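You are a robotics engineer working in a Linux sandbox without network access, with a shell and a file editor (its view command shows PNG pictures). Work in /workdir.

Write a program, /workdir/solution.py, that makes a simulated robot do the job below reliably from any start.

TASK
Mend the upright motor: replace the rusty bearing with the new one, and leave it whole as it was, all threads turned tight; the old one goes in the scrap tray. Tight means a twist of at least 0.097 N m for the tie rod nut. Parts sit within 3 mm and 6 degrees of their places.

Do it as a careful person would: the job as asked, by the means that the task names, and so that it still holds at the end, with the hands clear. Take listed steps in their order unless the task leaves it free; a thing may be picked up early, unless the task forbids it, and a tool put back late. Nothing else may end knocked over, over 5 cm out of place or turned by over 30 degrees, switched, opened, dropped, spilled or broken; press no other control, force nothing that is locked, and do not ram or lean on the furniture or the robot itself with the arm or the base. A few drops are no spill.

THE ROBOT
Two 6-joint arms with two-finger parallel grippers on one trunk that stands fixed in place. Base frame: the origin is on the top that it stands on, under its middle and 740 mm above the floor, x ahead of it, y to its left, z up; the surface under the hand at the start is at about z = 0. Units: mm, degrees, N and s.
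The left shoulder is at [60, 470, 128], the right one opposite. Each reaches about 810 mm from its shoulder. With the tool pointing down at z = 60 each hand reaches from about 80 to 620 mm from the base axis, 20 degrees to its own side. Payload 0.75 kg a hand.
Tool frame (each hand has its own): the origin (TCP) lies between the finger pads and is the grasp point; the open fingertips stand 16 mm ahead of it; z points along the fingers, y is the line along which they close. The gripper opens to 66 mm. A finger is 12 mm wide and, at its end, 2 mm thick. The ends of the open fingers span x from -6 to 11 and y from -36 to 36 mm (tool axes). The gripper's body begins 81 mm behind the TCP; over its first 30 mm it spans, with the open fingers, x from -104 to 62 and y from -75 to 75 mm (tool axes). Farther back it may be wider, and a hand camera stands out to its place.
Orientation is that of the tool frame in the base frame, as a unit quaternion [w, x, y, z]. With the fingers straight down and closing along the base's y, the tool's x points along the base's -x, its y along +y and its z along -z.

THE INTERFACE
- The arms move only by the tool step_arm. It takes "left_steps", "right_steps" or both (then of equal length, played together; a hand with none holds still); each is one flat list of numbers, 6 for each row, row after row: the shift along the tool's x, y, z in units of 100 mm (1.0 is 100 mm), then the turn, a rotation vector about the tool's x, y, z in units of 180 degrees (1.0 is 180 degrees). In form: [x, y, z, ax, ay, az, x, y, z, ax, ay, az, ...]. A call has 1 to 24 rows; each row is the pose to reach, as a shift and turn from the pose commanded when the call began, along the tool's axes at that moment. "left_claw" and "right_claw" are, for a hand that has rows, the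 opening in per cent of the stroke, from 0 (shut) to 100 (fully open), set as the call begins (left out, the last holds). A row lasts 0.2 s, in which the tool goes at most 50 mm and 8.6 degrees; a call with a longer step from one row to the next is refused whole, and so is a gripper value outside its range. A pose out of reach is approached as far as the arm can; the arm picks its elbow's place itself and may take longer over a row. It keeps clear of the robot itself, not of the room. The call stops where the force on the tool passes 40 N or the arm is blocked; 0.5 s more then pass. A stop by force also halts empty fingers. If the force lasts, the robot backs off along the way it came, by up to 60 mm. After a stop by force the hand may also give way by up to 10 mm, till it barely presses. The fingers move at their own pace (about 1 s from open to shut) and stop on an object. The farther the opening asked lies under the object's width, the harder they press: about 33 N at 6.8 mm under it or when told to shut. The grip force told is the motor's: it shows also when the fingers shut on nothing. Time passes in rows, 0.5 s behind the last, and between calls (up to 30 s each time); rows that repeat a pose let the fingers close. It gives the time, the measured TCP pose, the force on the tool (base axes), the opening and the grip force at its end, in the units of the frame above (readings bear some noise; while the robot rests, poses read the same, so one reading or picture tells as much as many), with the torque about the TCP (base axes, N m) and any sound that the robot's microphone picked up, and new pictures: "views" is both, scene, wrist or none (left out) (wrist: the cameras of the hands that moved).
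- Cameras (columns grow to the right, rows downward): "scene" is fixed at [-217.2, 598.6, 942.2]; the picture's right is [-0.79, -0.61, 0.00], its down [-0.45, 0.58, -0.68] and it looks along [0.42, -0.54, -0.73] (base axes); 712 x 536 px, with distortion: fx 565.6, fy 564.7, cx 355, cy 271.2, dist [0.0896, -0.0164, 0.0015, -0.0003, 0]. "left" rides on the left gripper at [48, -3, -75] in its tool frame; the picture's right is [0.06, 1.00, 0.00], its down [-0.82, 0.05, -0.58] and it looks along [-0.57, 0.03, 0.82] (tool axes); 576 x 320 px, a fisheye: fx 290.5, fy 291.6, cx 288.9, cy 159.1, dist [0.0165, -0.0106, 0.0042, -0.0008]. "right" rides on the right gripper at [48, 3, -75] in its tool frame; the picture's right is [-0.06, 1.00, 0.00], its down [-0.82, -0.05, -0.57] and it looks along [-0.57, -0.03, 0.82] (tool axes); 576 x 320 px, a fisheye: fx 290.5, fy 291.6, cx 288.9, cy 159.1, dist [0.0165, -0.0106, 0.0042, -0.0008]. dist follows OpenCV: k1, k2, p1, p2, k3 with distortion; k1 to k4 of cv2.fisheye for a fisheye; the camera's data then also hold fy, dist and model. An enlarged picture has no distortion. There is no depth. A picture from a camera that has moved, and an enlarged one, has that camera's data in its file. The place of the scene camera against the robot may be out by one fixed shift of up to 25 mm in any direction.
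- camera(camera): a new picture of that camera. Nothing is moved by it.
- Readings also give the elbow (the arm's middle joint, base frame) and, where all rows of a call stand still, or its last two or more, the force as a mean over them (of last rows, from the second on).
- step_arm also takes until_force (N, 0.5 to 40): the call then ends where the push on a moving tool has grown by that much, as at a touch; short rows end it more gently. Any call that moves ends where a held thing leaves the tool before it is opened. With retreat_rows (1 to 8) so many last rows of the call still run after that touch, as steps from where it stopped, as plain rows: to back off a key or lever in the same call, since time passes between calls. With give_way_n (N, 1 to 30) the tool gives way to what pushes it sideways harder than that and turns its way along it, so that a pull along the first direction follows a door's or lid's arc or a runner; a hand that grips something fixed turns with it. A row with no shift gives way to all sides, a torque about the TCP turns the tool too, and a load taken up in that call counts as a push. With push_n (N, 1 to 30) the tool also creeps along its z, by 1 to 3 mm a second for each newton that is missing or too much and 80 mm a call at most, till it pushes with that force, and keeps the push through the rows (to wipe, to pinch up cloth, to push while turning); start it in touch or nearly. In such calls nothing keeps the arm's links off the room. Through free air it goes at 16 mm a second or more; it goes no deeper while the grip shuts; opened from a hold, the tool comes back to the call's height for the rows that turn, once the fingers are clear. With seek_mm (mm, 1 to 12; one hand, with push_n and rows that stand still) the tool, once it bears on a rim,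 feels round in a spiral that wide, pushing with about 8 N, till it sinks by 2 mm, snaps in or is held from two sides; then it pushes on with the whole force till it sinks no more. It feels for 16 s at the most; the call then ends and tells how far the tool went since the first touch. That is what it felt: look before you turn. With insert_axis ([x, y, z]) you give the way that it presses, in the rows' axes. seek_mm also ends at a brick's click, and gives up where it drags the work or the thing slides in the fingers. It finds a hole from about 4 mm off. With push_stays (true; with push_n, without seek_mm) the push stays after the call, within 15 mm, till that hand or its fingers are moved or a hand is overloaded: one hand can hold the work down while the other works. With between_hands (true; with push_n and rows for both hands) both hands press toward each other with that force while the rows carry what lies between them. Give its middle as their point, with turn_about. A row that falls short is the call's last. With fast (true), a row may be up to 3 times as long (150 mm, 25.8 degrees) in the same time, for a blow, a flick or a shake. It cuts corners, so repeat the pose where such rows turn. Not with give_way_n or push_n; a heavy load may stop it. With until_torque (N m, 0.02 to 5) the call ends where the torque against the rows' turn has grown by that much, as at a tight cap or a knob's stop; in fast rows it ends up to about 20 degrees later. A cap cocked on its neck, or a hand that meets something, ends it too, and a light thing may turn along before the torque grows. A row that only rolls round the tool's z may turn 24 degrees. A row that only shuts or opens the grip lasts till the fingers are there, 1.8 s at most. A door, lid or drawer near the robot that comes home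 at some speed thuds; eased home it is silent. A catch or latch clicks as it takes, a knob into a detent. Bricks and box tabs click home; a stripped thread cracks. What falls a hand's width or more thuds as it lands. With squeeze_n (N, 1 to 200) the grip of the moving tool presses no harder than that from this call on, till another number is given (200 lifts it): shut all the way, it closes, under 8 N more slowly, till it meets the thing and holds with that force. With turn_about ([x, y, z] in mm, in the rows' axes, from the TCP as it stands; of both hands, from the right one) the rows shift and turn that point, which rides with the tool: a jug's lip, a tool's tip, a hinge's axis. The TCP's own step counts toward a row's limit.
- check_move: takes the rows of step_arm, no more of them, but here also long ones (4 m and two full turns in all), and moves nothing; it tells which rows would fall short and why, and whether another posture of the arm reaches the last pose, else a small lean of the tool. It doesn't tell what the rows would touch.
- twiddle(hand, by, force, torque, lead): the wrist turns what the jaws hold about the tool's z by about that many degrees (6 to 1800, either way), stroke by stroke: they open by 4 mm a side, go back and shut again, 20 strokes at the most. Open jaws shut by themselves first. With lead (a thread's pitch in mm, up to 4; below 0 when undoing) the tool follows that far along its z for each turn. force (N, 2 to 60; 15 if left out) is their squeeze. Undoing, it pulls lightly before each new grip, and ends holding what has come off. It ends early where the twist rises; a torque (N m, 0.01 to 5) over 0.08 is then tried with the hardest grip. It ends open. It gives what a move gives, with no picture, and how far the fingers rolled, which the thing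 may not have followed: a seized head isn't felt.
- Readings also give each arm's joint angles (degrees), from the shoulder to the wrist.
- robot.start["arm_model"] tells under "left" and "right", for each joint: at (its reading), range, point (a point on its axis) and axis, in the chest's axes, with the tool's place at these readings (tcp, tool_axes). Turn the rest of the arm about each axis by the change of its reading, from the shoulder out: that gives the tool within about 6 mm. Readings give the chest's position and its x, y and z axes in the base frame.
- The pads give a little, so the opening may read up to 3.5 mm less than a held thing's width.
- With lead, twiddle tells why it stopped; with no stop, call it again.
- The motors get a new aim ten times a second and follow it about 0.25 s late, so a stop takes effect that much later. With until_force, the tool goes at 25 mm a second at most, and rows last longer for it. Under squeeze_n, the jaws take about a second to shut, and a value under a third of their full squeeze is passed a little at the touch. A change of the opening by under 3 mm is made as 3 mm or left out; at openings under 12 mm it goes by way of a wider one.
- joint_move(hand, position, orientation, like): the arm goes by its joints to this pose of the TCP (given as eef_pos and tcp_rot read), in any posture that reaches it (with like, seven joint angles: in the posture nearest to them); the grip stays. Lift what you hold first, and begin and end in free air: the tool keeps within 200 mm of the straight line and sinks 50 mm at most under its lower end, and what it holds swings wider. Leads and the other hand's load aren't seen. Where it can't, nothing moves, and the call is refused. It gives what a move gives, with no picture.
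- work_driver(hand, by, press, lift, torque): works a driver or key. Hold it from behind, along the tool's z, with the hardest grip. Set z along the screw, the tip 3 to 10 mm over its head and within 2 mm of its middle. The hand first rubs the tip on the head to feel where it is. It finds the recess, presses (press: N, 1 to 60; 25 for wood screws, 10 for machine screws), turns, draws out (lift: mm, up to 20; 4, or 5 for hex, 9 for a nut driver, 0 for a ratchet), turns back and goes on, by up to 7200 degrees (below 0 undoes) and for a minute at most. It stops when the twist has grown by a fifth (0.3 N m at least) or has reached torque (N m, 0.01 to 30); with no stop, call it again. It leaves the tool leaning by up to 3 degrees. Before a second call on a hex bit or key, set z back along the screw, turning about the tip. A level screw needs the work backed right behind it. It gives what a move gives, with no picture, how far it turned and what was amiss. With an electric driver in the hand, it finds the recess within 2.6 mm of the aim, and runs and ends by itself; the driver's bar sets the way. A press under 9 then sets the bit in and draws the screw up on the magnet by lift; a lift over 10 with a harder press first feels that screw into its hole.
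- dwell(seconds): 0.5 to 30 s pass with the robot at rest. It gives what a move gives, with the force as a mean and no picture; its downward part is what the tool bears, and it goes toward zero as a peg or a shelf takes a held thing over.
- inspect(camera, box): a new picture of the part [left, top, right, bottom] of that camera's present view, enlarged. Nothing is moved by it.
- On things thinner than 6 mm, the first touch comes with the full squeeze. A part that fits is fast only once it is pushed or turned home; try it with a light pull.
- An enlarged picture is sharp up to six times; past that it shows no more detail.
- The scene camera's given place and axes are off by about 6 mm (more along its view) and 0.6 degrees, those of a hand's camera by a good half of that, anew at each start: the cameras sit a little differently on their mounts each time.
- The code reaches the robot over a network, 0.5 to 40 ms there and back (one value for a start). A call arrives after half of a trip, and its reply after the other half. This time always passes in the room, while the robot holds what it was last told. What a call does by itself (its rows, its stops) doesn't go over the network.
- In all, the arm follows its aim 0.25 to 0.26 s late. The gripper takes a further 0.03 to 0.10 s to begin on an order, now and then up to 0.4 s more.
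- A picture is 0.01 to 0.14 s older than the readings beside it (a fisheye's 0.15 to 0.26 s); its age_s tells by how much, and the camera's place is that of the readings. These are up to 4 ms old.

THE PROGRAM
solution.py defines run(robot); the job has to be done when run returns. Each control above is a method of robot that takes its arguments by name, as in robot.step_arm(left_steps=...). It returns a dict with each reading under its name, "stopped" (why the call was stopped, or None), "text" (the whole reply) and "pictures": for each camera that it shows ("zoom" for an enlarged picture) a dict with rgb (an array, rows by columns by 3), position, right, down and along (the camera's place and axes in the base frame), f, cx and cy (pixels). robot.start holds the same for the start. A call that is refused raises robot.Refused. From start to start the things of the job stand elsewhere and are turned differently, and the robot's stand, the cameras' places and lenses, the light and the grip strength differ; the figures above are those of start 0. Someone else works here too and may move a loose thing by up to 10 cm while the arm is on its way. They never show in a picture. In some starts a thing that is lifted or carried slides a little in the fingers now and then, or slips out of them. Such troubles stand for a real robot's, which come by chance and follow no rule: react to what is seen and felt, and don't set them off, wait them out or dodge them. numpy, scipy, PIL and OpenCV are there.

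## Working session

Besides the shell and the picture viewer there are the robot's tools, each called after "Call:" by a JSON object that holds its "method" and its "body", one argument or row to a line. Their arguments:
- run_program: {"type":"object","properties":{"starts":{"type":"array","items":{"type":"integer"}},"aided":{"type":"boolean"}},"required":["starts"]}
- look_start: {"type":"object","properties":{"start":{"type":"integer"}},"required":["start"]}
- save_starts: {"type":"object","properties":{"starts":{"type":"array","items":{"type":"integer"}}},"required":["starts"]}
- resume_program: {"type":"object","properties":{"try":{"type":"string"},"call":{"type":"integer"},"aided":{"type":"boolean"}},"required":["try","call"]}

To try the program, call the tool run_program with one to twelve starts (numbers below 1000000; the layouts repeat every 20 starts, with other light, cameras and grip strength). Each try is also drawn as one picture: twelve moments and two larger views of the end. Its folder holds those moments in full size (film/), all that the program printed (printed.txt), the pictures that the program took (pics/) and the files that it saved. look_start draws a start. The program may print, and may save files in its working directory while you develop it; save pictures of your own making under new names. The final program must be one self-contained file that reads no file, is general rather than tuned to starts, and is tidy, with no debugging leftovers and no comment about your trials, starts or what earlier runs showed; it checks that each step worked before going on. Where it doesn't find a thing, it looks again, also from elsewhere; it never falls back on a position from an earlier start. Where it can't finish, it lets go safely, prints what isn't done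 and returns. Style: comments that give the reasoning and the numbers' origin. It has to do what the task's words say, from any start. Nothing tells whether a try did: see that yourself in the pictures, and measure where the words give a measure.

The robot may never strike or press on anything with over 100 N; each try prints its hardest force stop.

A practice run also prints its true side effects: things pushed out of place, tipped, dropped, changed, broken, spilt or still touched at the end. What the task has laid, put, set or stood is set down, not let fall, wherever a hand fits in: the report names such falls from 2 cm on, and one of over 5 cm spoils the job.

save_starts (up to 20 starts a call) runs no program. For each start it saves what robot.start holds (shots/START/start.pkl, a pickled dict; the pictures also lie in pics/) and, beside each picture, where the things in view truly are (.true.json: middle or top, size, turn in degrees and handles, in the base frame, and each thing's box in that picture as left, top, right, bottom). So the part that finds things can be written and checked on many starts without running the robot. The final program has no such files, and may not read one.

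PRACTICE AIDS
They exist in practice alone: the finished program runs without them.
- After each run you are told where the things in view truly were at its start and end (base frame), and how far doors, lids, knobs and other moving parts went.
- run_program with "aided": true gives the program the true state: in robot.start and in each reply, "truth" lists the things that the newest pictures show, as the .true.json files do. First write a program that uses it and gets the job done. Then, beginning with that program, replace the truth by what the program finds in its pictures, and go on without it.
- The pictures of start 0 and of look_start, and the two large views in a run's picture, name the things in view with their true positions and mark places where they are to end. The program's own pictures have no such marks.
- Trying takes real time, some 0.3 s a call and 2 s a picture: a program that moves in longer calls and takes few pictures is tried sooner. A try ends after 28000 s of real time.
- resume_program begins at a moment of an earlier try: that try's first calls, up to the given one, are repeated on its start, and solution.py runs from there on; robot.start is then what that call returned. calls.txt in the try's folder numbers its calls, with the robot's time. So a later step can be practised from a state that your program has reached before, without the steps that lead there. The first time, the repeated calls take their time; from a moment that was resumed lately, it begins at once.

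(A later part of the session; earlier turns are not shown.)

```bash
cd /workdir; cat src/60_job.py
```

```text
# ---------------------------------------------------------------- looking and handling

def around(pose, turns):
    """A pose turned about its own axis by each of these angles."""
    return [pose @ upright((0, 0, 0), yaw) for yaw in turns]


ANY_WAY = np.arange(0, 360, 15)


class Worker:
    """Finds things, takes them and puts them down. What goes wrong raises Trouble."""

    def __init__(self, robot):
        self.scene, self.bench = Eye(robot, "scene"), Bench()
        self.arms = [Arm(robot, "left"), Arm(robot, "right")]
        self.arm = self.arms[0]  # the one at work; the other is parked

    # -- moving

    def travel(self, arm, goal, claw=None):
        if arm is not self.arm:
            self.park(self.arm)
            self.arm = arm
        if not arm.in_step:
            arm.get_in_step()
        end = arm.joints_for(goal)
        if end is not None:
            arm.recall(end)
            end = arm.joints_for(goal, end)
        path = end is not None and self.bench.route(arm, end, max(arm.width, claw or 0))
        if not path:
            raise Trouble(f"the {arm.name} arm has no clear way to {goal.p.round()}")
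        stopped = arm.drive(path, claw=claw)
        if stopped:
            raise Trouble(f"the {arm.name} arm was stopped: {stopped}")
        arm.learn_sag(end)

    def park(self, arm):
        """Out to its own side, with the fingers above the 265 mm high leaflet."""
        place = Pose((285, 0.93 * arm.shoulder[1], 310), downward(0))
        if norm(arm.tool.p - place.p) > 25:
            self.travel(arm, place, claw=66)

    def plan(self, grips, stops, opening, but=None, arms=None):
        arms = arms or sorted(self.arms, key=lambda arm: arm is not self.arm)
        found = self.bench.plan(arms, grips, stops, opening, but)
        if found is None:
            raise Trouble(f"no hand gets at {stops[0][0].p.round()}")
        return found

    def watch(self, point, distance, arms=None, turns=ANY_WAY):
        """Points a hand camera at a place. Returns the arm."""
        # 42 degrees off the tool's axis, the camera looks just past the fingertips.
        ahead = Pose(self.arm.mount.p + distance * turn(-42 * Y) @ UP)
        grips = [(((lean + 15) / 20) ** 2, ahead @ Pose(R=downward(0, lean).T))
                 for lean in range(-35, 16, 10)]
        arm, _, (tool,) = self.plan(grips, [around(Pose(point), turns)], 66, arms=arms)
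        self.travel(arm, tool, claw=None if arm.load else 66)
        return arm

    # -- looking

    def look(self, eye, *close_up):
        """A picture in which what the hand holds is masked."""
        view = eye.look(*close_up)
        if eye is self.arm and eye.load:
            view.cover(eye.mount.local(eye.held.at(eye.load.outline())), 6)
        return view

    def spot(self, eye, thing, near=None):
        """Searches one camera's view of the bench, and checks the likely places on close-ups."""
        bench, view = self.bench, self.look(eye)
        low, high = (bench.LOW, bench.HIGH) if near is None else (near[:2] - 130, near[:2] + 130)
        places = [place for place in thing.candidates(view, low, high)[:30]
                  if thing is bench.motor
                  or not bench.hides(place + thing.height * UP, view.camera.p, thing)]
        doubt = 1.5 + thing.radius / 20
        tilt = 3 if thing is bench.motor else 1  # the motor is what the cameras' tilts are set by
        for place in places[:4]:
            view = self.look(eye, place + thing.height / 2 * UP, 1.25 * thing.radius + 7)
            fit = thing.match(view, place, [doubt, doubt, 1.3 * doubt, tilt, tilt])
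            if thing.is_it(fit):
                return fit
        return None

    def search(self, thing, skip_scene=False):
        """Looks where a thing was, then with the scene camera, then all over the bench.

        Returns the camera that has found it, and the match.
        """
        stations = [flat((x, y)) for x in (200, 60, 340) for y in (-90, 90, -280, 280)]
        if thing.near is not None:
            stations.sort(key=lambda station: norm(station - thing.near))
        for station in [thing.near, "scene", *stations]:
            if station is None or isinstance(station, str) and skip_scene:
                continue
            try:
                eye = self.scene if isinstance(station, str) else self.watch(flat(station), 330)
            except Trouble:
                continue
            fit = self.spot(eye, thing)
            if fit:
                return eye, fit
        raise Trouble(f"the {thing.name} is nowhere to be seen")

    def find(self, thing):
        """Makes sure that a thing's place is known. What fell over its seat may be back in it."""
        if thing.pose:
            return
        near = thing.near
        if near is not None and isinstance(thing, Part):
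            thing.pose = self.bench.seat(thing, thing.rest)
            if norm((near - thing.pose.p)[:2]) < 25 and self.check(self.watch(thing.pose.p, 170), thing):
                return
            thing.lose(near)
        thing.place_at(self.search(thing)[1].pose)

    def fix(self, arm, mm=2.0, degrees=0.7):
        """Sees where the hand truly is, from the motor's edges. Returns the match."""
        motor, view = self.bench.motor, self.look(arm)
        for scale in (1, 3):
            fit = Match(view, self.bench.motor_shape(), motor.pose, view.camera.p,
                        scale * np.repeat([mm, degrees], 3)).search().refine()
            if fit.score > motor.good and fit.support > 60:
                arm.sighted(motor.pose @ fit.pose.inverse() @ arm.tool)
                return fit
        return None

    def check(self, arm, thing):
        """Takes a close look at a thing and notes its pose. False if it isn't about there."""
        place = thing.pose.p
        if isinstance(thing, Part) and self.bench.mounted(thing):
            self.fix(arm)
            place = self.bench.seat(thing, place[2]).p
            yaws = [thing.pose.yaw] if thing is self.bench.shield else None
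            fit = thing.match(thing.close_up(arm, place), place, [0.3, 0.3, 3, 0.7, 0.7], yaws)
            fit = fit if fit.score > thing.good else None
        else:
            fit = self.spot(arm, thing, place)
        if fit:
            thing.place_at(fit.pose)
        else:
            thing.lose(place)
        return bool(fit)

    def check_hold(self, arm):
        """Sees how the part sits in the fingers now; it may have slid, or fallen out."""
        part, guess = arm.load, arm.tool @ arm.held
        if arm.width < part.width - 5:
            raise Trouble(f"the {part.name} has slipped from the fingers")
        view, middle = part.close_up(arm, guess.p), guess.at(part.height / 2 * UP)
        for scale in (1, 3):
            spread = scale * np.array([1.5, 1.5, 1.5, 3, 3, 3 if part.period else 0])
            fit = Match(view, part.shape, guess, middle, spread).search(60 * scale).refine()
            if fit.score > part.good:
                arm.held = arm.tool.inverse() @ fit.pose
                return
        raise Trouble(f"the {part.name} sits askew in the fingers")

    def free_spot(self, part, arm, held):
        """A bare place on the bench that this grip can reach: roomy, yet near. Returns poses."""
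        bench = self.bench
        grid = np.array([(x, y, 0.0) for x in range(90, 340, 20) for y in range(-400, 401, 20)])
        room = bench.distance(grid + 5 * UP, part) - part.radius
        costs = (np.where(room < 30, np.inf, (100 - room).clip(0) / 25)
                 + norm(grid - flat(arm.tool.p)) / 200 + (grid[:, 0] - 200).clip(0) / 60)
        for k in np.flatnonzero(np.isfinite(costs)):
            poses = around(Pose(grid[k]), ANY_WAY[::4])
            costs[k] += bench.stance(arm, held, poses, part.opening, part)[0]
        for _ in range(8):
            place = grid[np.argmin(costs)]
            if not np.isfinite(costs.min()):
                break
            if arm.load or self.bare(place, part.radius + 25):
                return around(Pose(place), ANY_WAY)
            costs[norm(grid - place) < 45] = np.inf
        raise Trouble(f"there is no free place for the {part.name}")

    def bare(self, place, radius):
        """Whether a round patch of the bench shows no edges; shadows are too soft to count."""
        span = np.arange(-radius, radius + 1, 2.0)
        view = self.watch(place, 160 + 1.5 * radius, [self.arm]).look()
        image, shown = view.plan(0, place[0] + span, place[1] + span)
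        slope = np.hypot(*(norm(cv2.Sobel(image, cv2.CV_32F, *k, scale=0.125))
                           for k in ((1, 0), (0, 1))))
        patch = np.hypot(span[None], span[:, None]) < radius
        return shown[patch].mean() > 0.75 and (slope[patch & shown] > 14).sum() < 5

    # -- taking and putting down

    def take(self, part, destination):
        """Takes a part in a grip that also serves at one of the destination's poses."""
        for _ in range(4):
            self.find(part)
            place = part.pose
            arm, held, (tool, _) = self.plan(part.grips(), [around(place, part.alike), destination],
                                             part.opening, part)
            self.travel(arm, tool @ Pose(-45 * UP), claw=part.opening)
            if not self.check(arm, part) or norm(part.pose.p - place.p) > 12:
                continue  # it has been moved
            turned = wrap(part.pose.yaw - place.yaw, part.period or 1e-6)
            goal = tool.nudged(np.r_[part.pose.p - place.p, 0, 0, turned], place.p)
            if arm.line(goal, mm=12, until_force=25):
                raise Trouble(f"the hand has met something on its way to the {part.name}")
            if self.bench.mounted(part):
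                self.fix(arm)
            arm.settle(goal, mm=0.9, height=1.5)
            self.shut(arm, part)
            self.lift(arm, part)
            return arm
        raise Trouble(f"the {part.name} is not where it was seen")

    def shut(self, arm, part):
        """The pads give by up to 3.5 mm, and a nut is 2 mm wider across its corners."""
        arm.claw(0)
        if not part.width - 4 < arm.width < part.width + 2:
            raise Trouble(f"the fingers have missed the {part.name}")

    def lift(self, arm, part):
        """Draws a gripped part straight up until it is clear."""
        rise = part.entry + 15 - part.pose.p[2] if self.bench.mounted(part) else 25
        arm.load, arm.held = part, arm.tool.inverse() @ part.pose
        part.lose(part.pose.p)
        stopped = arm.shift(rise * UP)
        if stopped:
            raise Trouble(f"the {part.name} did not come away: {stopped}")
        self.check_hold(arm)

    def carry(self, arm, poses, height):
        """Brings the held part to so high above the easiest of these poses; returns that pose."""
        part = arm.load
        _, _, (tool,) = self.plan([(0, arm.held)], [poses], part.opening, arms=[arm])
        place = tool @ arm.held
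        self.travel(arm, tool.moved(height * UP))
        return place

    def release(self, arm):
        """Lets go, and draws the hand back to where it sees the part."""
        part = arm.load
        arm.relax()
        part.pose = arm.tool @ arm.held
        part.place_at(part.pose)
        arm.claw(part.opening)
        arm.load = None
        arm.line(arm.tool @ Pose(-45 * UP), mm=12)

    def set_down(self, arm, place):
        """Lowers the held part on to a place that it hovers over, till it bears."""
        self.check_hold(arm)
        goal = place @ arm.held.inverse()
        arm.line(goal.moved(6 * UP), mm=12, until_force=25)
        if (arm.tool @ arm.held).p[2] < place.p[2] + 11:
            arm.shift((goal.p[2] - 3 - arm.tool.p[2]) * UP)  # 3 mm too deep press with 8 N
        if (arm.tool @ arm.held).p[2] > place.p[2] + 6:
            raise Trouble(f"something is under the {arm.load.name}")
        self.release(arm)

    def insert(self, arm):
        """Puts the held part on its rod or shaft, as far as it goes without turning."""
        part, bench = arm.load, self.bench
        hover = part.entry + 14 - part.rest
        seat = self.carry(arm, around(bench.seat(part, part.rest), part.alike), hover)

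        def foot():
            return (arm.tool @ arm.held).p[2]

        for _ in range(4):
            if part is not bench.shield:  # which hides the motor; earlier sightings serve then
                self.fix(arm)
            self.check_hold(arm)
            # The chamfers catch what is under 2 mm off. The last big move goes down, so that the
            # joints need not turn back after the fine setting.
            goal = Pose(flat(seat.p, part.entry + 3), seat.R) @ arm.held.inverse()
            arm.line(goal, mm=6)
            arm.settle(goal, arm.held.p, mm=0.4, height=1.6)
            arm.shift((part.entry - 6 - foot()) * UP, mm=1.5)
            self.check_hold(arm)
            if foot() < part.entry - 2.5:
                break
            arm.line(seat.moved(hover * UP) @ arm.held.inverse(), mm=6)
        else:
            raise Trouble(f"the {part.name} does not go on")
        for push in (2, 3, 3):  # mm too deep; each presses with 2.5 N
            arm.shift((part.rest - push - foot()) * UP, mm=2)
            if foot() < part.rest + 0.8:
                break
        self.release(arm)

    def recover(self):
        """After a mishap: sets down what is still held, frees the fingers and draws back."""
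        arm, part = self.arm, self.arm.load
        if part and arm.width > part.width - 5:
            arm.line(arm.tool.moved(25 * UP), mm=6, until_force=20)
            place = self.carry(arm, self.free_spot(part, arm, arm.held), 30)
            arm.line(place.moved(-2 * UP) @ arm.held.inverse(), mm=6, until_force=15)
            self.release(arm)
            return
        if part:
            part.lose((arm.tool @ arm.held).p)
            arm.load = None
        arm.claw(min(66, max(arm.width + 14, 26)))
        arm.line(arm.tool @ Pose(-35 * UP), mm=12)


# ---------------------------------------------------------------- the job

class Repair(Worker):
    """The steps of the job. Each starts from what is known now, so that it can be repeated."""

    TIGHT = 0.17  # N m beyond the wrist's friction: 0.097 is asked, and readings scatter by 0.02
    END = 167.0  # the strokes use the last joint's range of 175 degrees up to here

    def get_ready(self):
        """Finds the motor, and sets all three cameras and both arms' readings by it."""
        bench, motor = self.bench, self.bench.motor
        for arm in self.arms:
            self.park(arm)
            arm.calibrate()
        eye, fit = self.search(motor)
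        motor.place_at(Pose(flat(fit.pose.p), fit.pose.R))
        if eye is self.scene:
            eye.camera = motor.pose @ fit.pose.inverse() @ eye.camera
        bench.shield.pose = bench.seat(bench.shield)
        self.arms.sort(key=lambda arm: norm(arm.shoulder - motor.pose.p))
        self.learn(self.arms[0], anchor=True)
        self.learn(self.arms[1])
        for part in (*bench.nuts, bench.shield):
            part.pose = bench.seat(part)

    def learn(self, arm, anchor=False):
        """Views of the motor from several sides tell the errors of an arm's readings."""
        motor, box_side = self.bench.motor, 0.0
        for turns in (ANY_WAY, *np.split(ANY_WAY, 4)):
            try:
                self.watch(flat(motor.pose.p, 135), 200 if arm.sightings else 270, [arm], turns)
            except Trouble:
                continue
            if not arm.calibrated:
                arm.calibrate()
            if not arm.sightings:  # the first view may be 50 mm and 6 degrees off
                fit = self.spot(arm, motor, motor.pose.p)
                if not fit:
                    continue
                flip = 180 * round(wrap(motor.pose.yaw - fit.pose.yaw) / 180)
                arm.sighted(motor.pose @ around(fit.pose, [flip])[0].inverse() @ arm.tool)
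            fit = self.fix(arm, 3.0, 1.2)
            if fit and anchor:
                # Only the terminal box tells the motor from itself turned half round.
                flipped = Match(fit.view, fit.shape, around(fit.pose, [180])[0], fit.pivot, fit.spread)
                box_side += fit.score - flipped.refine().score
                shift = arm.anchor()
                motor.pose = motor.pose.moved(shift)
                self.bench.shield.pose = self.bench.seat(self.bench.shield)
                self.scene.camera = self.scene.camera.moved(shift)
        if box_side < 0:
            motor.pose = around(motor.pose, [180])[0]
        if anchor and not arm.sightings:
            raise Trouble("the hand camera does not find the motor")

    # -- the nuts

    def wrench(self, nut):
        """The arm and tool pose for turning a nut: upright, or leaning as little as will do."""
        grips = [((lean / 1.5) ** 2, nut.grip(-lean)) for lean in range(14)]
        arm, _, (tool,) = self.plan(grips, [around(nut.pose, ANY_WAY)], nut.opening, nut)
        return arm, tool

    def grip_nut(self, arm, tool, nut, way):
        """Rolls back and grips the nut's flats. Returns the stroke that there is room for."""
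        def stance():
            """`tool` rolled to the first pair of flats within the joint's range."""
            first = -way * self.END - arm.sense * arm.joints_for(tool)[5]
            roll = first + way * (way * (nut.pose.yaw - tool.yaw - first) % 60)
            touch = nut.pose.p + (nut.tips + 4 + 15 * np.sin(np.radians(tool.tilt))) * UP
            return Pose(touch, tool.R @ turn(-roll * UP)) @ Pose((4 - TIP) * UP)

        def roll_to(goal):
            arm.roll(arm.sense * (arm.joints_for(goal)[5] - arm.aim[5]))

        if arm is not self.arm or norm(arm.tool.p - stance().p) > 8:
            self.travel(arm, stance() @ Pose(-30 * UP), claw=nut.opening)
        roll_to(stance())
        if not self.check(arm, nut):
            raise Trouble(f"the {nut.name} is not on its rod")
        goal = stance()
        if abs(arm.tool.gap(goal)[5]) > 10:
            roll_to(goal)
        arm.settle(goal, (0, 0, TIP - 4), mm=0.8)
        self.shut(arm, nut)
        return self.END - way * arm.sense * arm.aim[5]

    def turn_nut(self, arm, nut, by):
        arm.roll(by)
        height = np.clip(nut.pose.p[2] + by / 360 * PITCH, NUT_SEAT, THREAD_START)
        nut.pose = upright(flat(nut.pose.p, height), nut.pose.yaw + by)

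    def unscrew(self, nut):
        """Undoes a nut stroke by stroke, and lays it on the bench."""
        self.find(nut)
        if not self.bench.mounted(nut):
            return
        arm, tool = self.wrench(nut)
        self.travel(arm, tool @ Pose(-60 * UP))
        spot = self.free_spot(nut, arm, tool.inverse() @ nut.pose)
        for count in range(12):  # 7 strokes of 300 degrees come short of the 6 turns, 8 suffice
            stroke = self.grip_nut(arm, tool, nut, 1)
            last = nut.pose.p[2] > THREAD_START - 0.55 or count > 7 and nut.pose.p[2] > THREAD_START - 1.5
            arm.shift(UP)  # the nut rises by 1 mm in a stroke
            self.turn_nut(arm, nut, stroke)
            if last:
                self.lift(arm, nut)
                return self.set_down(arm, self.carry(arm, spot, 30))
            arm.claw(nut.opening)
        raise Trouble(f"the {nut.name} does not come off")

    def screw_on(self, nut):
        """Puts a nut on its rod, runs it down and feels it tight."""
        self.find(nut)
        if not self.bench.mounted(nut):
            self.insert(self.take(nut, around(self.bench.seat(nut, nut.rest), nut.alike)))
        arm, tool = self.wrench(nut)
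        self.travel(arm, tool @ Pose(-30 * UP), claw=nut.opening)
        idle = []  # the twist reading is the wrist motor's, so it includes that joint's friction
        for by in (30, -6, -5, -5, -5, -5, -5):
            arm.roll(by)
            idle.append(arm.twist)
        idle = np.median(idle[2:])
        for _ in range(14):
            stroke = self.grip_nut(arm, tool, nut, -1)
            arm.shift(-2 * UP)  # a light push lets the thread start
            # Quickly till half a millimetre, which is 150 degrees, above the seat.
            free = np.clip((nut.pose.p[2] - NUT_SEAT - 0.5) / PITCH * 360, 0, stroke)
            self.turn_nut(arm, nut, -free)
            twist, stroke = 0.0, stroke - free
            while stroke > 3 and twist < self.TIGHT:
                step = 6 if twist < 0.06 else 3  # once seated, a degree adds 0.012 N m
                self.turn_nut(arm, nut, -step)
                twist, stroke = abs(arm.twist - idle), stroke - step
                if twist >= self.TIGHT:  # a second reading guards against the scatter
                    arm.rest()
                    twist = (twist + abs(arm.twist - idle)) / 2
            arm.relax()
            arm.claw(nut.opening)
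            if twist >= self.TIGHT:
                if self.check(arm, nut) and nut.pose.p[2] < NUT_SEAT + 1:
                    return arm.line(arm.tool @ Pose(-30 * UP), mm=12)
                raise Trouble(f"the {nut.name} binds before it is down")
        raise Trouble(f"the {nut.name} does not get tight")

    # -- the shield and the bearings

    def lay_aside(self, part):
        self.find(part)
        if self.bench.mounted(part):
            arm, held, (tool,) = self.plan(part.grips(), [around(part.pose, part.alike)], 66, part)
            self.travel(arm, tool @ Pose(-60 * UP))
            spot = self.free_spot(part, arm, held)
            arm = self.take(part, spot)
            self.set_down(arm, self.carry(arm, spot, 30))

    def scrap(self, part):
        """Sets a part down in the middle of the tray, and sees that it lies there."""
        tray = self.bench.tray

        def floor():
            self.find(tray)
            return around(Pose(flat(tray.pose.p, TRAY_FLOOR)), ANY_WAY)

        def inside():
            self.find(part)
            return (np.abs(tray.pose.local(part.pose.p)) < (*(TRAY_HALF - part.radius), 12)).all()

        if floor() and inside():
            return
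        arm = self.take(part, floor())
        for _ in range(4):
            place = self.carry(arm, floor(), 70)
            if self.check(arm, tray) and norm((tray.pose.p - place.p)[:2]) < 10:
                self.set_down(arm, Pose(flat(tray.pose.p, TRAY_FLOOR), place.R))
                break
        if arm.load or not self.check(arm, part) or not inside():
            raise Trouble(f"the {part.name} is not in the tray")

    def fit(self, part):
        """Puts a bearing or the shield in its seat, and sees that it is right down."""
        arm = self.take(part, around(self.bench.seat(part), part.alike))
        self.insert(arm)
        if not self.check(arm, part) or part.pose.p[2] > part.rest + 1:
            raise Trouble(f"the {part.name} is not seated")

    def steps(self):
        bench = self.bench
        yield "find the motor", self.get_ready
        for thing in (bench.tray, bench.new):
            yield f"find the {thing.name}", partial(self.find, thing)
        for nut in bench.nuts:
            yield f"take the {nut.name} off", partial(self.unscrew, nut)
        yield "take the end shield off", partial(self.lay_aside, bench.shield)
        bench.old.pose = bench.seat(bench.old)
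        yield "put the rusty bearing in the scrap tray", partial(self.scrap, bench.old)
        for part in (bench.new, bench.shield):
            yield f"put the {part.name} on", partial(self.fit, part)
        for nut in bench.nuts:
            yield f"screw the {nut.name} tight", partial(self.screw_on, nut)
```

```bash
cd /workdir; cat dev/harness.py dev/trace.py dev/main.py dev/build.sh dev/lib.py dev/mos.py; wc runs/028_start0/log.txt; cat runs/028_start0/printed.txt | head -30
```

```text
# ======== development harness
import pickle, sys, os, time
np.set_printoptions(precision=2, suppress=True, linewidth=200)
LOG = None
def log(*a):
    global LOG
    if LOG is None: LOG = open('log.txt', 'a')
    print(*a, file=LOG, flush=True)
class Rec:
    def __init__(s, robot, n=0): s.r = robot; s.start = robot.start; s.Refused = robot.Refused; s.n = n; s.last = robot.start
    def __getattr__(s, name):
        def f(**kw):
            s.n += 1; r = getattr(s.r, name)(**kw); s.last = r
            extra = [l for l in r['text'].split('\n') if not l.startswith(('left_', 'right_', 'chest', 't:', 'left joints allow', 'right joints allow'))] if name in ('step_arm', 'dwell', 'twiddle') else []
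            if extra: log('   CALL', s.n, name, {k: v for k, v in kw.items() if 'steps' not in k}, '->', ' / '.join(extra)[:400])
            return r
        return f
def draw(m, name, k=1.5):
    v = m.view; im = cv2.resize(v.rgb, None, fx=k, fy=k, interpolation=cv2.INTER_CUBIC)
    for p, w in zip(getattr(m, 'uv', []), getattr(m, 'w', [])): cv2.circle(im, tuple(int(x) for x in ((p + .5) * k - .5) * 16), 14, (0, 255, 0) if w > .1 else (255, 0, 0), -1, 16, 4)
    cs, _ = cv2.findContours(1 - v.free, cv2.RETR_EXTERNAL, cv2.CHAIN_APPROX_SIMPLE); cv2.polylines(im, [(c * k).astype(np.int32) for c in cs], True, (255, 255, 0), 1)
    cv2.imwrite(name + '.jpg', im[..., ::-1])
class _P(pickle.Pickler):
    def persistent_id(s, o):
        if isinstance(o, Rec): return ('robot',)
        if isinstance(o, type) and globals().get(o.__name__) is o: return ('class', o.__name__)
        return None
    def reducer_override(s, o):
        t = type(o)
        if globals().get(t.__name__) is t and not isinstance(o, Rec) and hasattr(o, '__dict__'): return (object.__new__, (t,), o.__dict__)
        return NotImplemented
class _U(pickle.Unpickler):
    robot = None
    def persistent_load(s, k): return s.robot if k[0] == 'robot' else globals()[k[1]]
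def save(robot, name, state):
    robot.dwell(seconds=0.5)
    with open('ck_%.1f.pkl' % robot.last['t'], 'wb') as f: _P(f).dump((robot.n, name, state))
    log('CHECKPOINT', name, 'call', robot.n, 't', robot.last['t'])
def load(robot, path=None):
    import glob
    if path is None: path = sorted(glob.glob('/workdir/runs/*/ck_%.1f.pkl' % robot.start['t']))[-1]
    u = _U(open(path, 'rb')); u.robot = robot; n, name, state = u.load()
    if robot is not None: robot.n = n; log('RESUMED', path, name)
    return name, state
def truth(robot, names=None):
    r = robot.camera(camera='scene')
    T = r.get('truth', [])
    for t in T:
        if names is None or any(n in t['name'] for n in names): log('   TRUE', t['name'], t.get('centre'), t.get('size'), 'yaw', t.get('yaw'), 'tilt', t.get('tilt'))
    return T
SHOT = [0]
def shot(arm, name, box=None):
    v = arm.look(box); SHOT[0] += 1; name = '%02d_%s' % (SHOT[0], name)
    cv2.imwrite(name + '.jpg', v.rgb[..., ::-1])
    with open(name + '.view', 'wb') as f: _P(f).dump((v, arm.tool, arm.mount, arm.width))
    return v
def loadview(path):
    u = _U(open(path, 'rb')); return u.load()


# ======== tracing
DEPTH = [0]; CUR = {}; NPIC = [0]; KEEP = [True]
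def fmt(x):
    if isinstance(x, Pose): return '<%s y%.1f t%.1f>' % (x.p.round(1), x.yaw, x.tilt)
    if isinstance(x, (Thing, Eye)): return x.name
    if isinstance(x, Match): return 'fit(%.2f/%.0f %s d%s)' % (x.score, x.support, fmt(x.pose), x.moved.round(1))
    if isinstance(x, np.ndarray): return str(x.round(1)) if x.size < 8 else '[..]'
    if isinstance(x, (list, tuple)): return '[%s]' % ', '.join(fmt(v) for v in x) if len(x) < 4 else '[%s..%d]' % (fmt(x[0]), len(x))
    if isinstance(x, float): return '%.2f' % x
    return str(x)[:60] if not isinstance(x, (View, Shape)) else '.'
def traced(cls, name, pre=False, post=None):
    f = getattr(cls, name)
    def g(self, *a, **k):
        head = '%s(%s)' % (name, ', '.join(fmt(x) for x in a)); ind = ' ' * DEPTH[0]
        if pre: log('%s> %s  #%d' % (ind, head, CUR['r'].n))
        DEPTH[0] += 1; n0 = CUR['r'].n; t0 = time.process_time()
        try: out = f(self, *a, **k)
        except Trouble as e: log('%s! %s: %s' % (ind, name, e)); raise
        finally: DEPTH[0] -= 1
        if not pre or out is not None or post: log('%s%s -> %s %s (%dc %.1fs)' % (ind, '< ' + name if pre else head, fmt(out), post(self, a, out) if post else '', CUR['r'].n - n0, time.process_time() - t0))
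        return out
    setattr(cls, name, g)
def st(a): return 'q%s lag%s F%s w%.1f tip%s' % (a.q.round(1), (a.aim - a.q).round(2), np.round(a.robot.last.get(a.name + '_wrist_force', [0]), 0), a.width, a.tool.at(TIP * UP).round(1)) + (' foot' + fmt(a.tool @ a.held) if a.load else '')
def dump(m, tag):
    NPIC[0] += 1; name = 'v%03d_%s' % (NPIC[0] + CUR.get('base', 0), tag.replace(' ', '_'))
    if isinstance(m, Match):
        try:
            P, uv, along, J = m.linearise(); _, o, s = m.view.edges_across(uv, along, 3); m.uv, m.w = uv, (s * np.exp(-.5 * (o / .8) ** 2)).max(1)
        except Exception: pass
        draw(m, name, 1); v = m.view
    else: v = m; cv2.imwrite(name + '.jpg', v.rgb[..., ::-1])
    if KEEP[0]:
        import copy; w = copy.copy(v); w.image = w._edge_maps = None; w.rgb = cv2.imencode('.jpg', v.rgb, [1, 95])[1]; w.free = cv2.imencode('.png', v.free)[1]
        with open(name + '.vw', 'wb') as f: _P(f).dump((w, m.pose if isinstance(m, Match) else None))
    return name[:4]
def loadvw(path):
    v, pose = _U(open(path, 'rb')).load(); v.rgb = cv2.imdecode(v.rgb, 1); v.free = cv2.imdecode(v.free, 0); v.image = cv2.GaussianBlur(v.rgb.astype(np.float32), (0, 0), .7); return v, pose
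def trace_all():
    for n in ('spot', 'search', 'find', 'free_spot', 'take', 'lift', 'carry', 'release', 'set_down', 'insert', 'recover'): traced(Worker, n, True)
    for n in ('learn',): traced(Repair, n, True, lambda s, a, o: 'err %s motor %s' % (a[0].errors, fmt(s.bench.motor.pose)))
    traced(Repair, 'wrench'); traced(Repair, 'grip_nut', False, lambda s, a, o: st(a[0]))
    traced(Repair, 'turn_nut', False, lambda s, a, o: 'tw %.2f w %.1f q6 %.1f z %.2f' % (a[0].twist, a[0].width, a[0].q[5], a[1].pose.p[2]))
    traced(Worker, 'travel', False, lambda s, a, o: st(a[0])); traced(Worker, 'bare', False, lambda s, a, o: dump(CUR['view'], 'bare'))
    traced(Worker, 'check', False, lambda s, a, o: fmt(a[1].pose))
    def pf(s, a, o):
        m = CUR['match']; return ('' if o else 'FAILED ' + fmt(m)) + dump(m, 'fix') + ' trim%s' % a[0].trim
    traced(Worker, 'fix', False, pf)
    def ph(s, a, o): return dump(CUR['match'], 'hold') + ' %.2f held %s %s d%s ' % (CUR['match'].score, a[0].held.p, angles(a[0].held.R @ np.diag([-1, 1, -1.])).round(1), CUR['match'].moved.round(1)) + st(a[0])
    traced(Worker, 'check_hold', False, ph)
    traced(Thing, 'match', False, lambda s, a, o: s.name + ' ' + dump(o, s.name))
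    traced(Thing, 'candidates', False, lambda s, a, o: ' '.join(str(p[:2].round()) for p in o[:5]) + ' ' + dump(a[0], 'wide'))
    traced(Arm, 'settle', False, lambda s, a, o: 'gap%s' % s.tool.gap(a[0]))
    traced(Arm, 'shift', False, lambda s, a, o: st(s)); traced(Arm, 'calibrate', False, lambda s, a, o: '%.2f %s' % (CUR['match'].score, s.mount.p))
    f = Match.refine
    def refine(self, *a): CUR['match'] = self; return f(self, *a)
    Match.refine = refine
    f2 = Eye.look
    def look(self, *a): CUR['view'] = f2(self, *a); return CUR['view']
    Eye.look = look

def run(robot):
    import traceback
    robot = CUR['r'] = Rec(robot); trace_all(); first = 0
    if robot.start['t'] > 0:
        first, job = load(robot); CUR['base'] = 500
    else: job = Repair(robot)
    for i, (name, step) in enumerate(job.steps()):
        if i < first: continue
        if i >= STOP: break
        if i and i > first: save(robot, i, job)
        log('==== STEP', i, name, '#%d' % robot.n)
        for attempt in range(TRIES):
            try: step(); break
            except Trouble as e:
                print(name, '-', e); log('TROUBLE', e); truth(robot)
                if attempt == TRIES - 1: return
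                job.recover()
            except Exception: log(traceback.format_exc()); raise
        if robot.last.get('truth') is not None: truth(robot, ['nut', 'bearing', 'shield'])
    job.park(job.arm); print('done', robot.n)
#!/bin/bash
# usage: build.sh [extra files]: concatenates the sources into solution.py
cd /workdir; cat $(ls src/[0-9]*.py) "$@" > solution.py; python3 -m py_compile solution.py
import glob as _g, sys
sys.path.insert(0,'/workdir/dev')
for _f in sorted(_g.glob('/workdir/src/[0-9]*.py'))+['/workdir/dev/harness.py']: exec(compile(open(_f).read(),_f,'exec'))
from mos import mos
def over(m,k=1.5):
    v=m.view; im=cv2.resize(v.rgb,None,fx=k,fy=k,interpolation=cv2.INTER_CUBIC)
    for p,w in zip(getattr(m,'uv',[]),getattr(m,'w',[])): cv2.circle(im,tuple(int(x) for x in ((p+.5)*k-.5)*16),14,(0,255,0) if w>.1 else (255,0,0),-1,16,4)
    return im
def hough(views,rs,zs,at=(0,0),n=120,hide=None):
    H=np.zeros((len(zs),len(rs))); e=radial(np.arange(n)*360/n)
    for v in views:
        gx,gy=(cv2.Sobel(v.image,cv2.CV_32F,*k,scale=.25) for k in((1,0),(0,1)))
        for i,z in enumerate(zs):
            P=flat(at,z)+rs[:,None,None]*e; u=v.project(P).astype(np.float32); t=unit(v.project(P+.05*np.cross(UP,e))-u)
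            g=norm(cv2.remap(gx,u[...,0],u[...,1],1)*-t[...,1:]+cv2.remap(gy,u[...,0],u[...,1],1)*t[...,:1]); ok=v.shows(u)
            H[i]+=(g/(g+25)*ok).sum(1)/np.maximum(ok.sum(1),n/3)
    return H/len(views)
def peaks(H,rs,zs,k=14):
    from scipy.ndimage import maximum_filter
    I=np.argwhere((H==maximum_filter(H,(15,7)))); I=sorted(I,key=lambda i:-H[tuple(i)])[:k]
    return sorted([(round(float(rs[j]),2),round(float(zs[i]),2),round(float(H[i,j]),2)) for i,j in I])
import sys,glob
from PIL import Image, ImageDraw
def mos(ims,cols,out='/workdir/pics/a.png',labels=None,scale=1):
    ims=[Image.open(i) if isinstance(i,str) else Image.fromarray(i) for i in ims]
    if scale!=1: ims=[i.resize((int(i.size[0]*scale),int(i.size[1]*scale)),Image.LANCZOS) for i in ims]
    w=max(i.size[0] for i in ims); h=max(i.size[1] for i in ims)
    M=Image.new('RGB',(w*cols,h*((len(ims)+cols-1)//cols))); d=ImageDraw.Draw(M)
    for k,im in enumerate(ims):
        M.paste(im,((k%cols)*w,(k//cols)*h))
        if labels: d.text(((k%cols)*w+3,(k//cols)*h+3),str(labels[k]),fill=(255,255,0))
    M.save(out)
if __name__=='__main__':
    fs=sys.argv[3:]; mos(fs,int(sys.argv[1]),labels=[f.split('/')[-1] for f in fs],scale=float(sys.argv[2]))
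  253  5271 31616 runs/028_start0/log.txt
done 275
```

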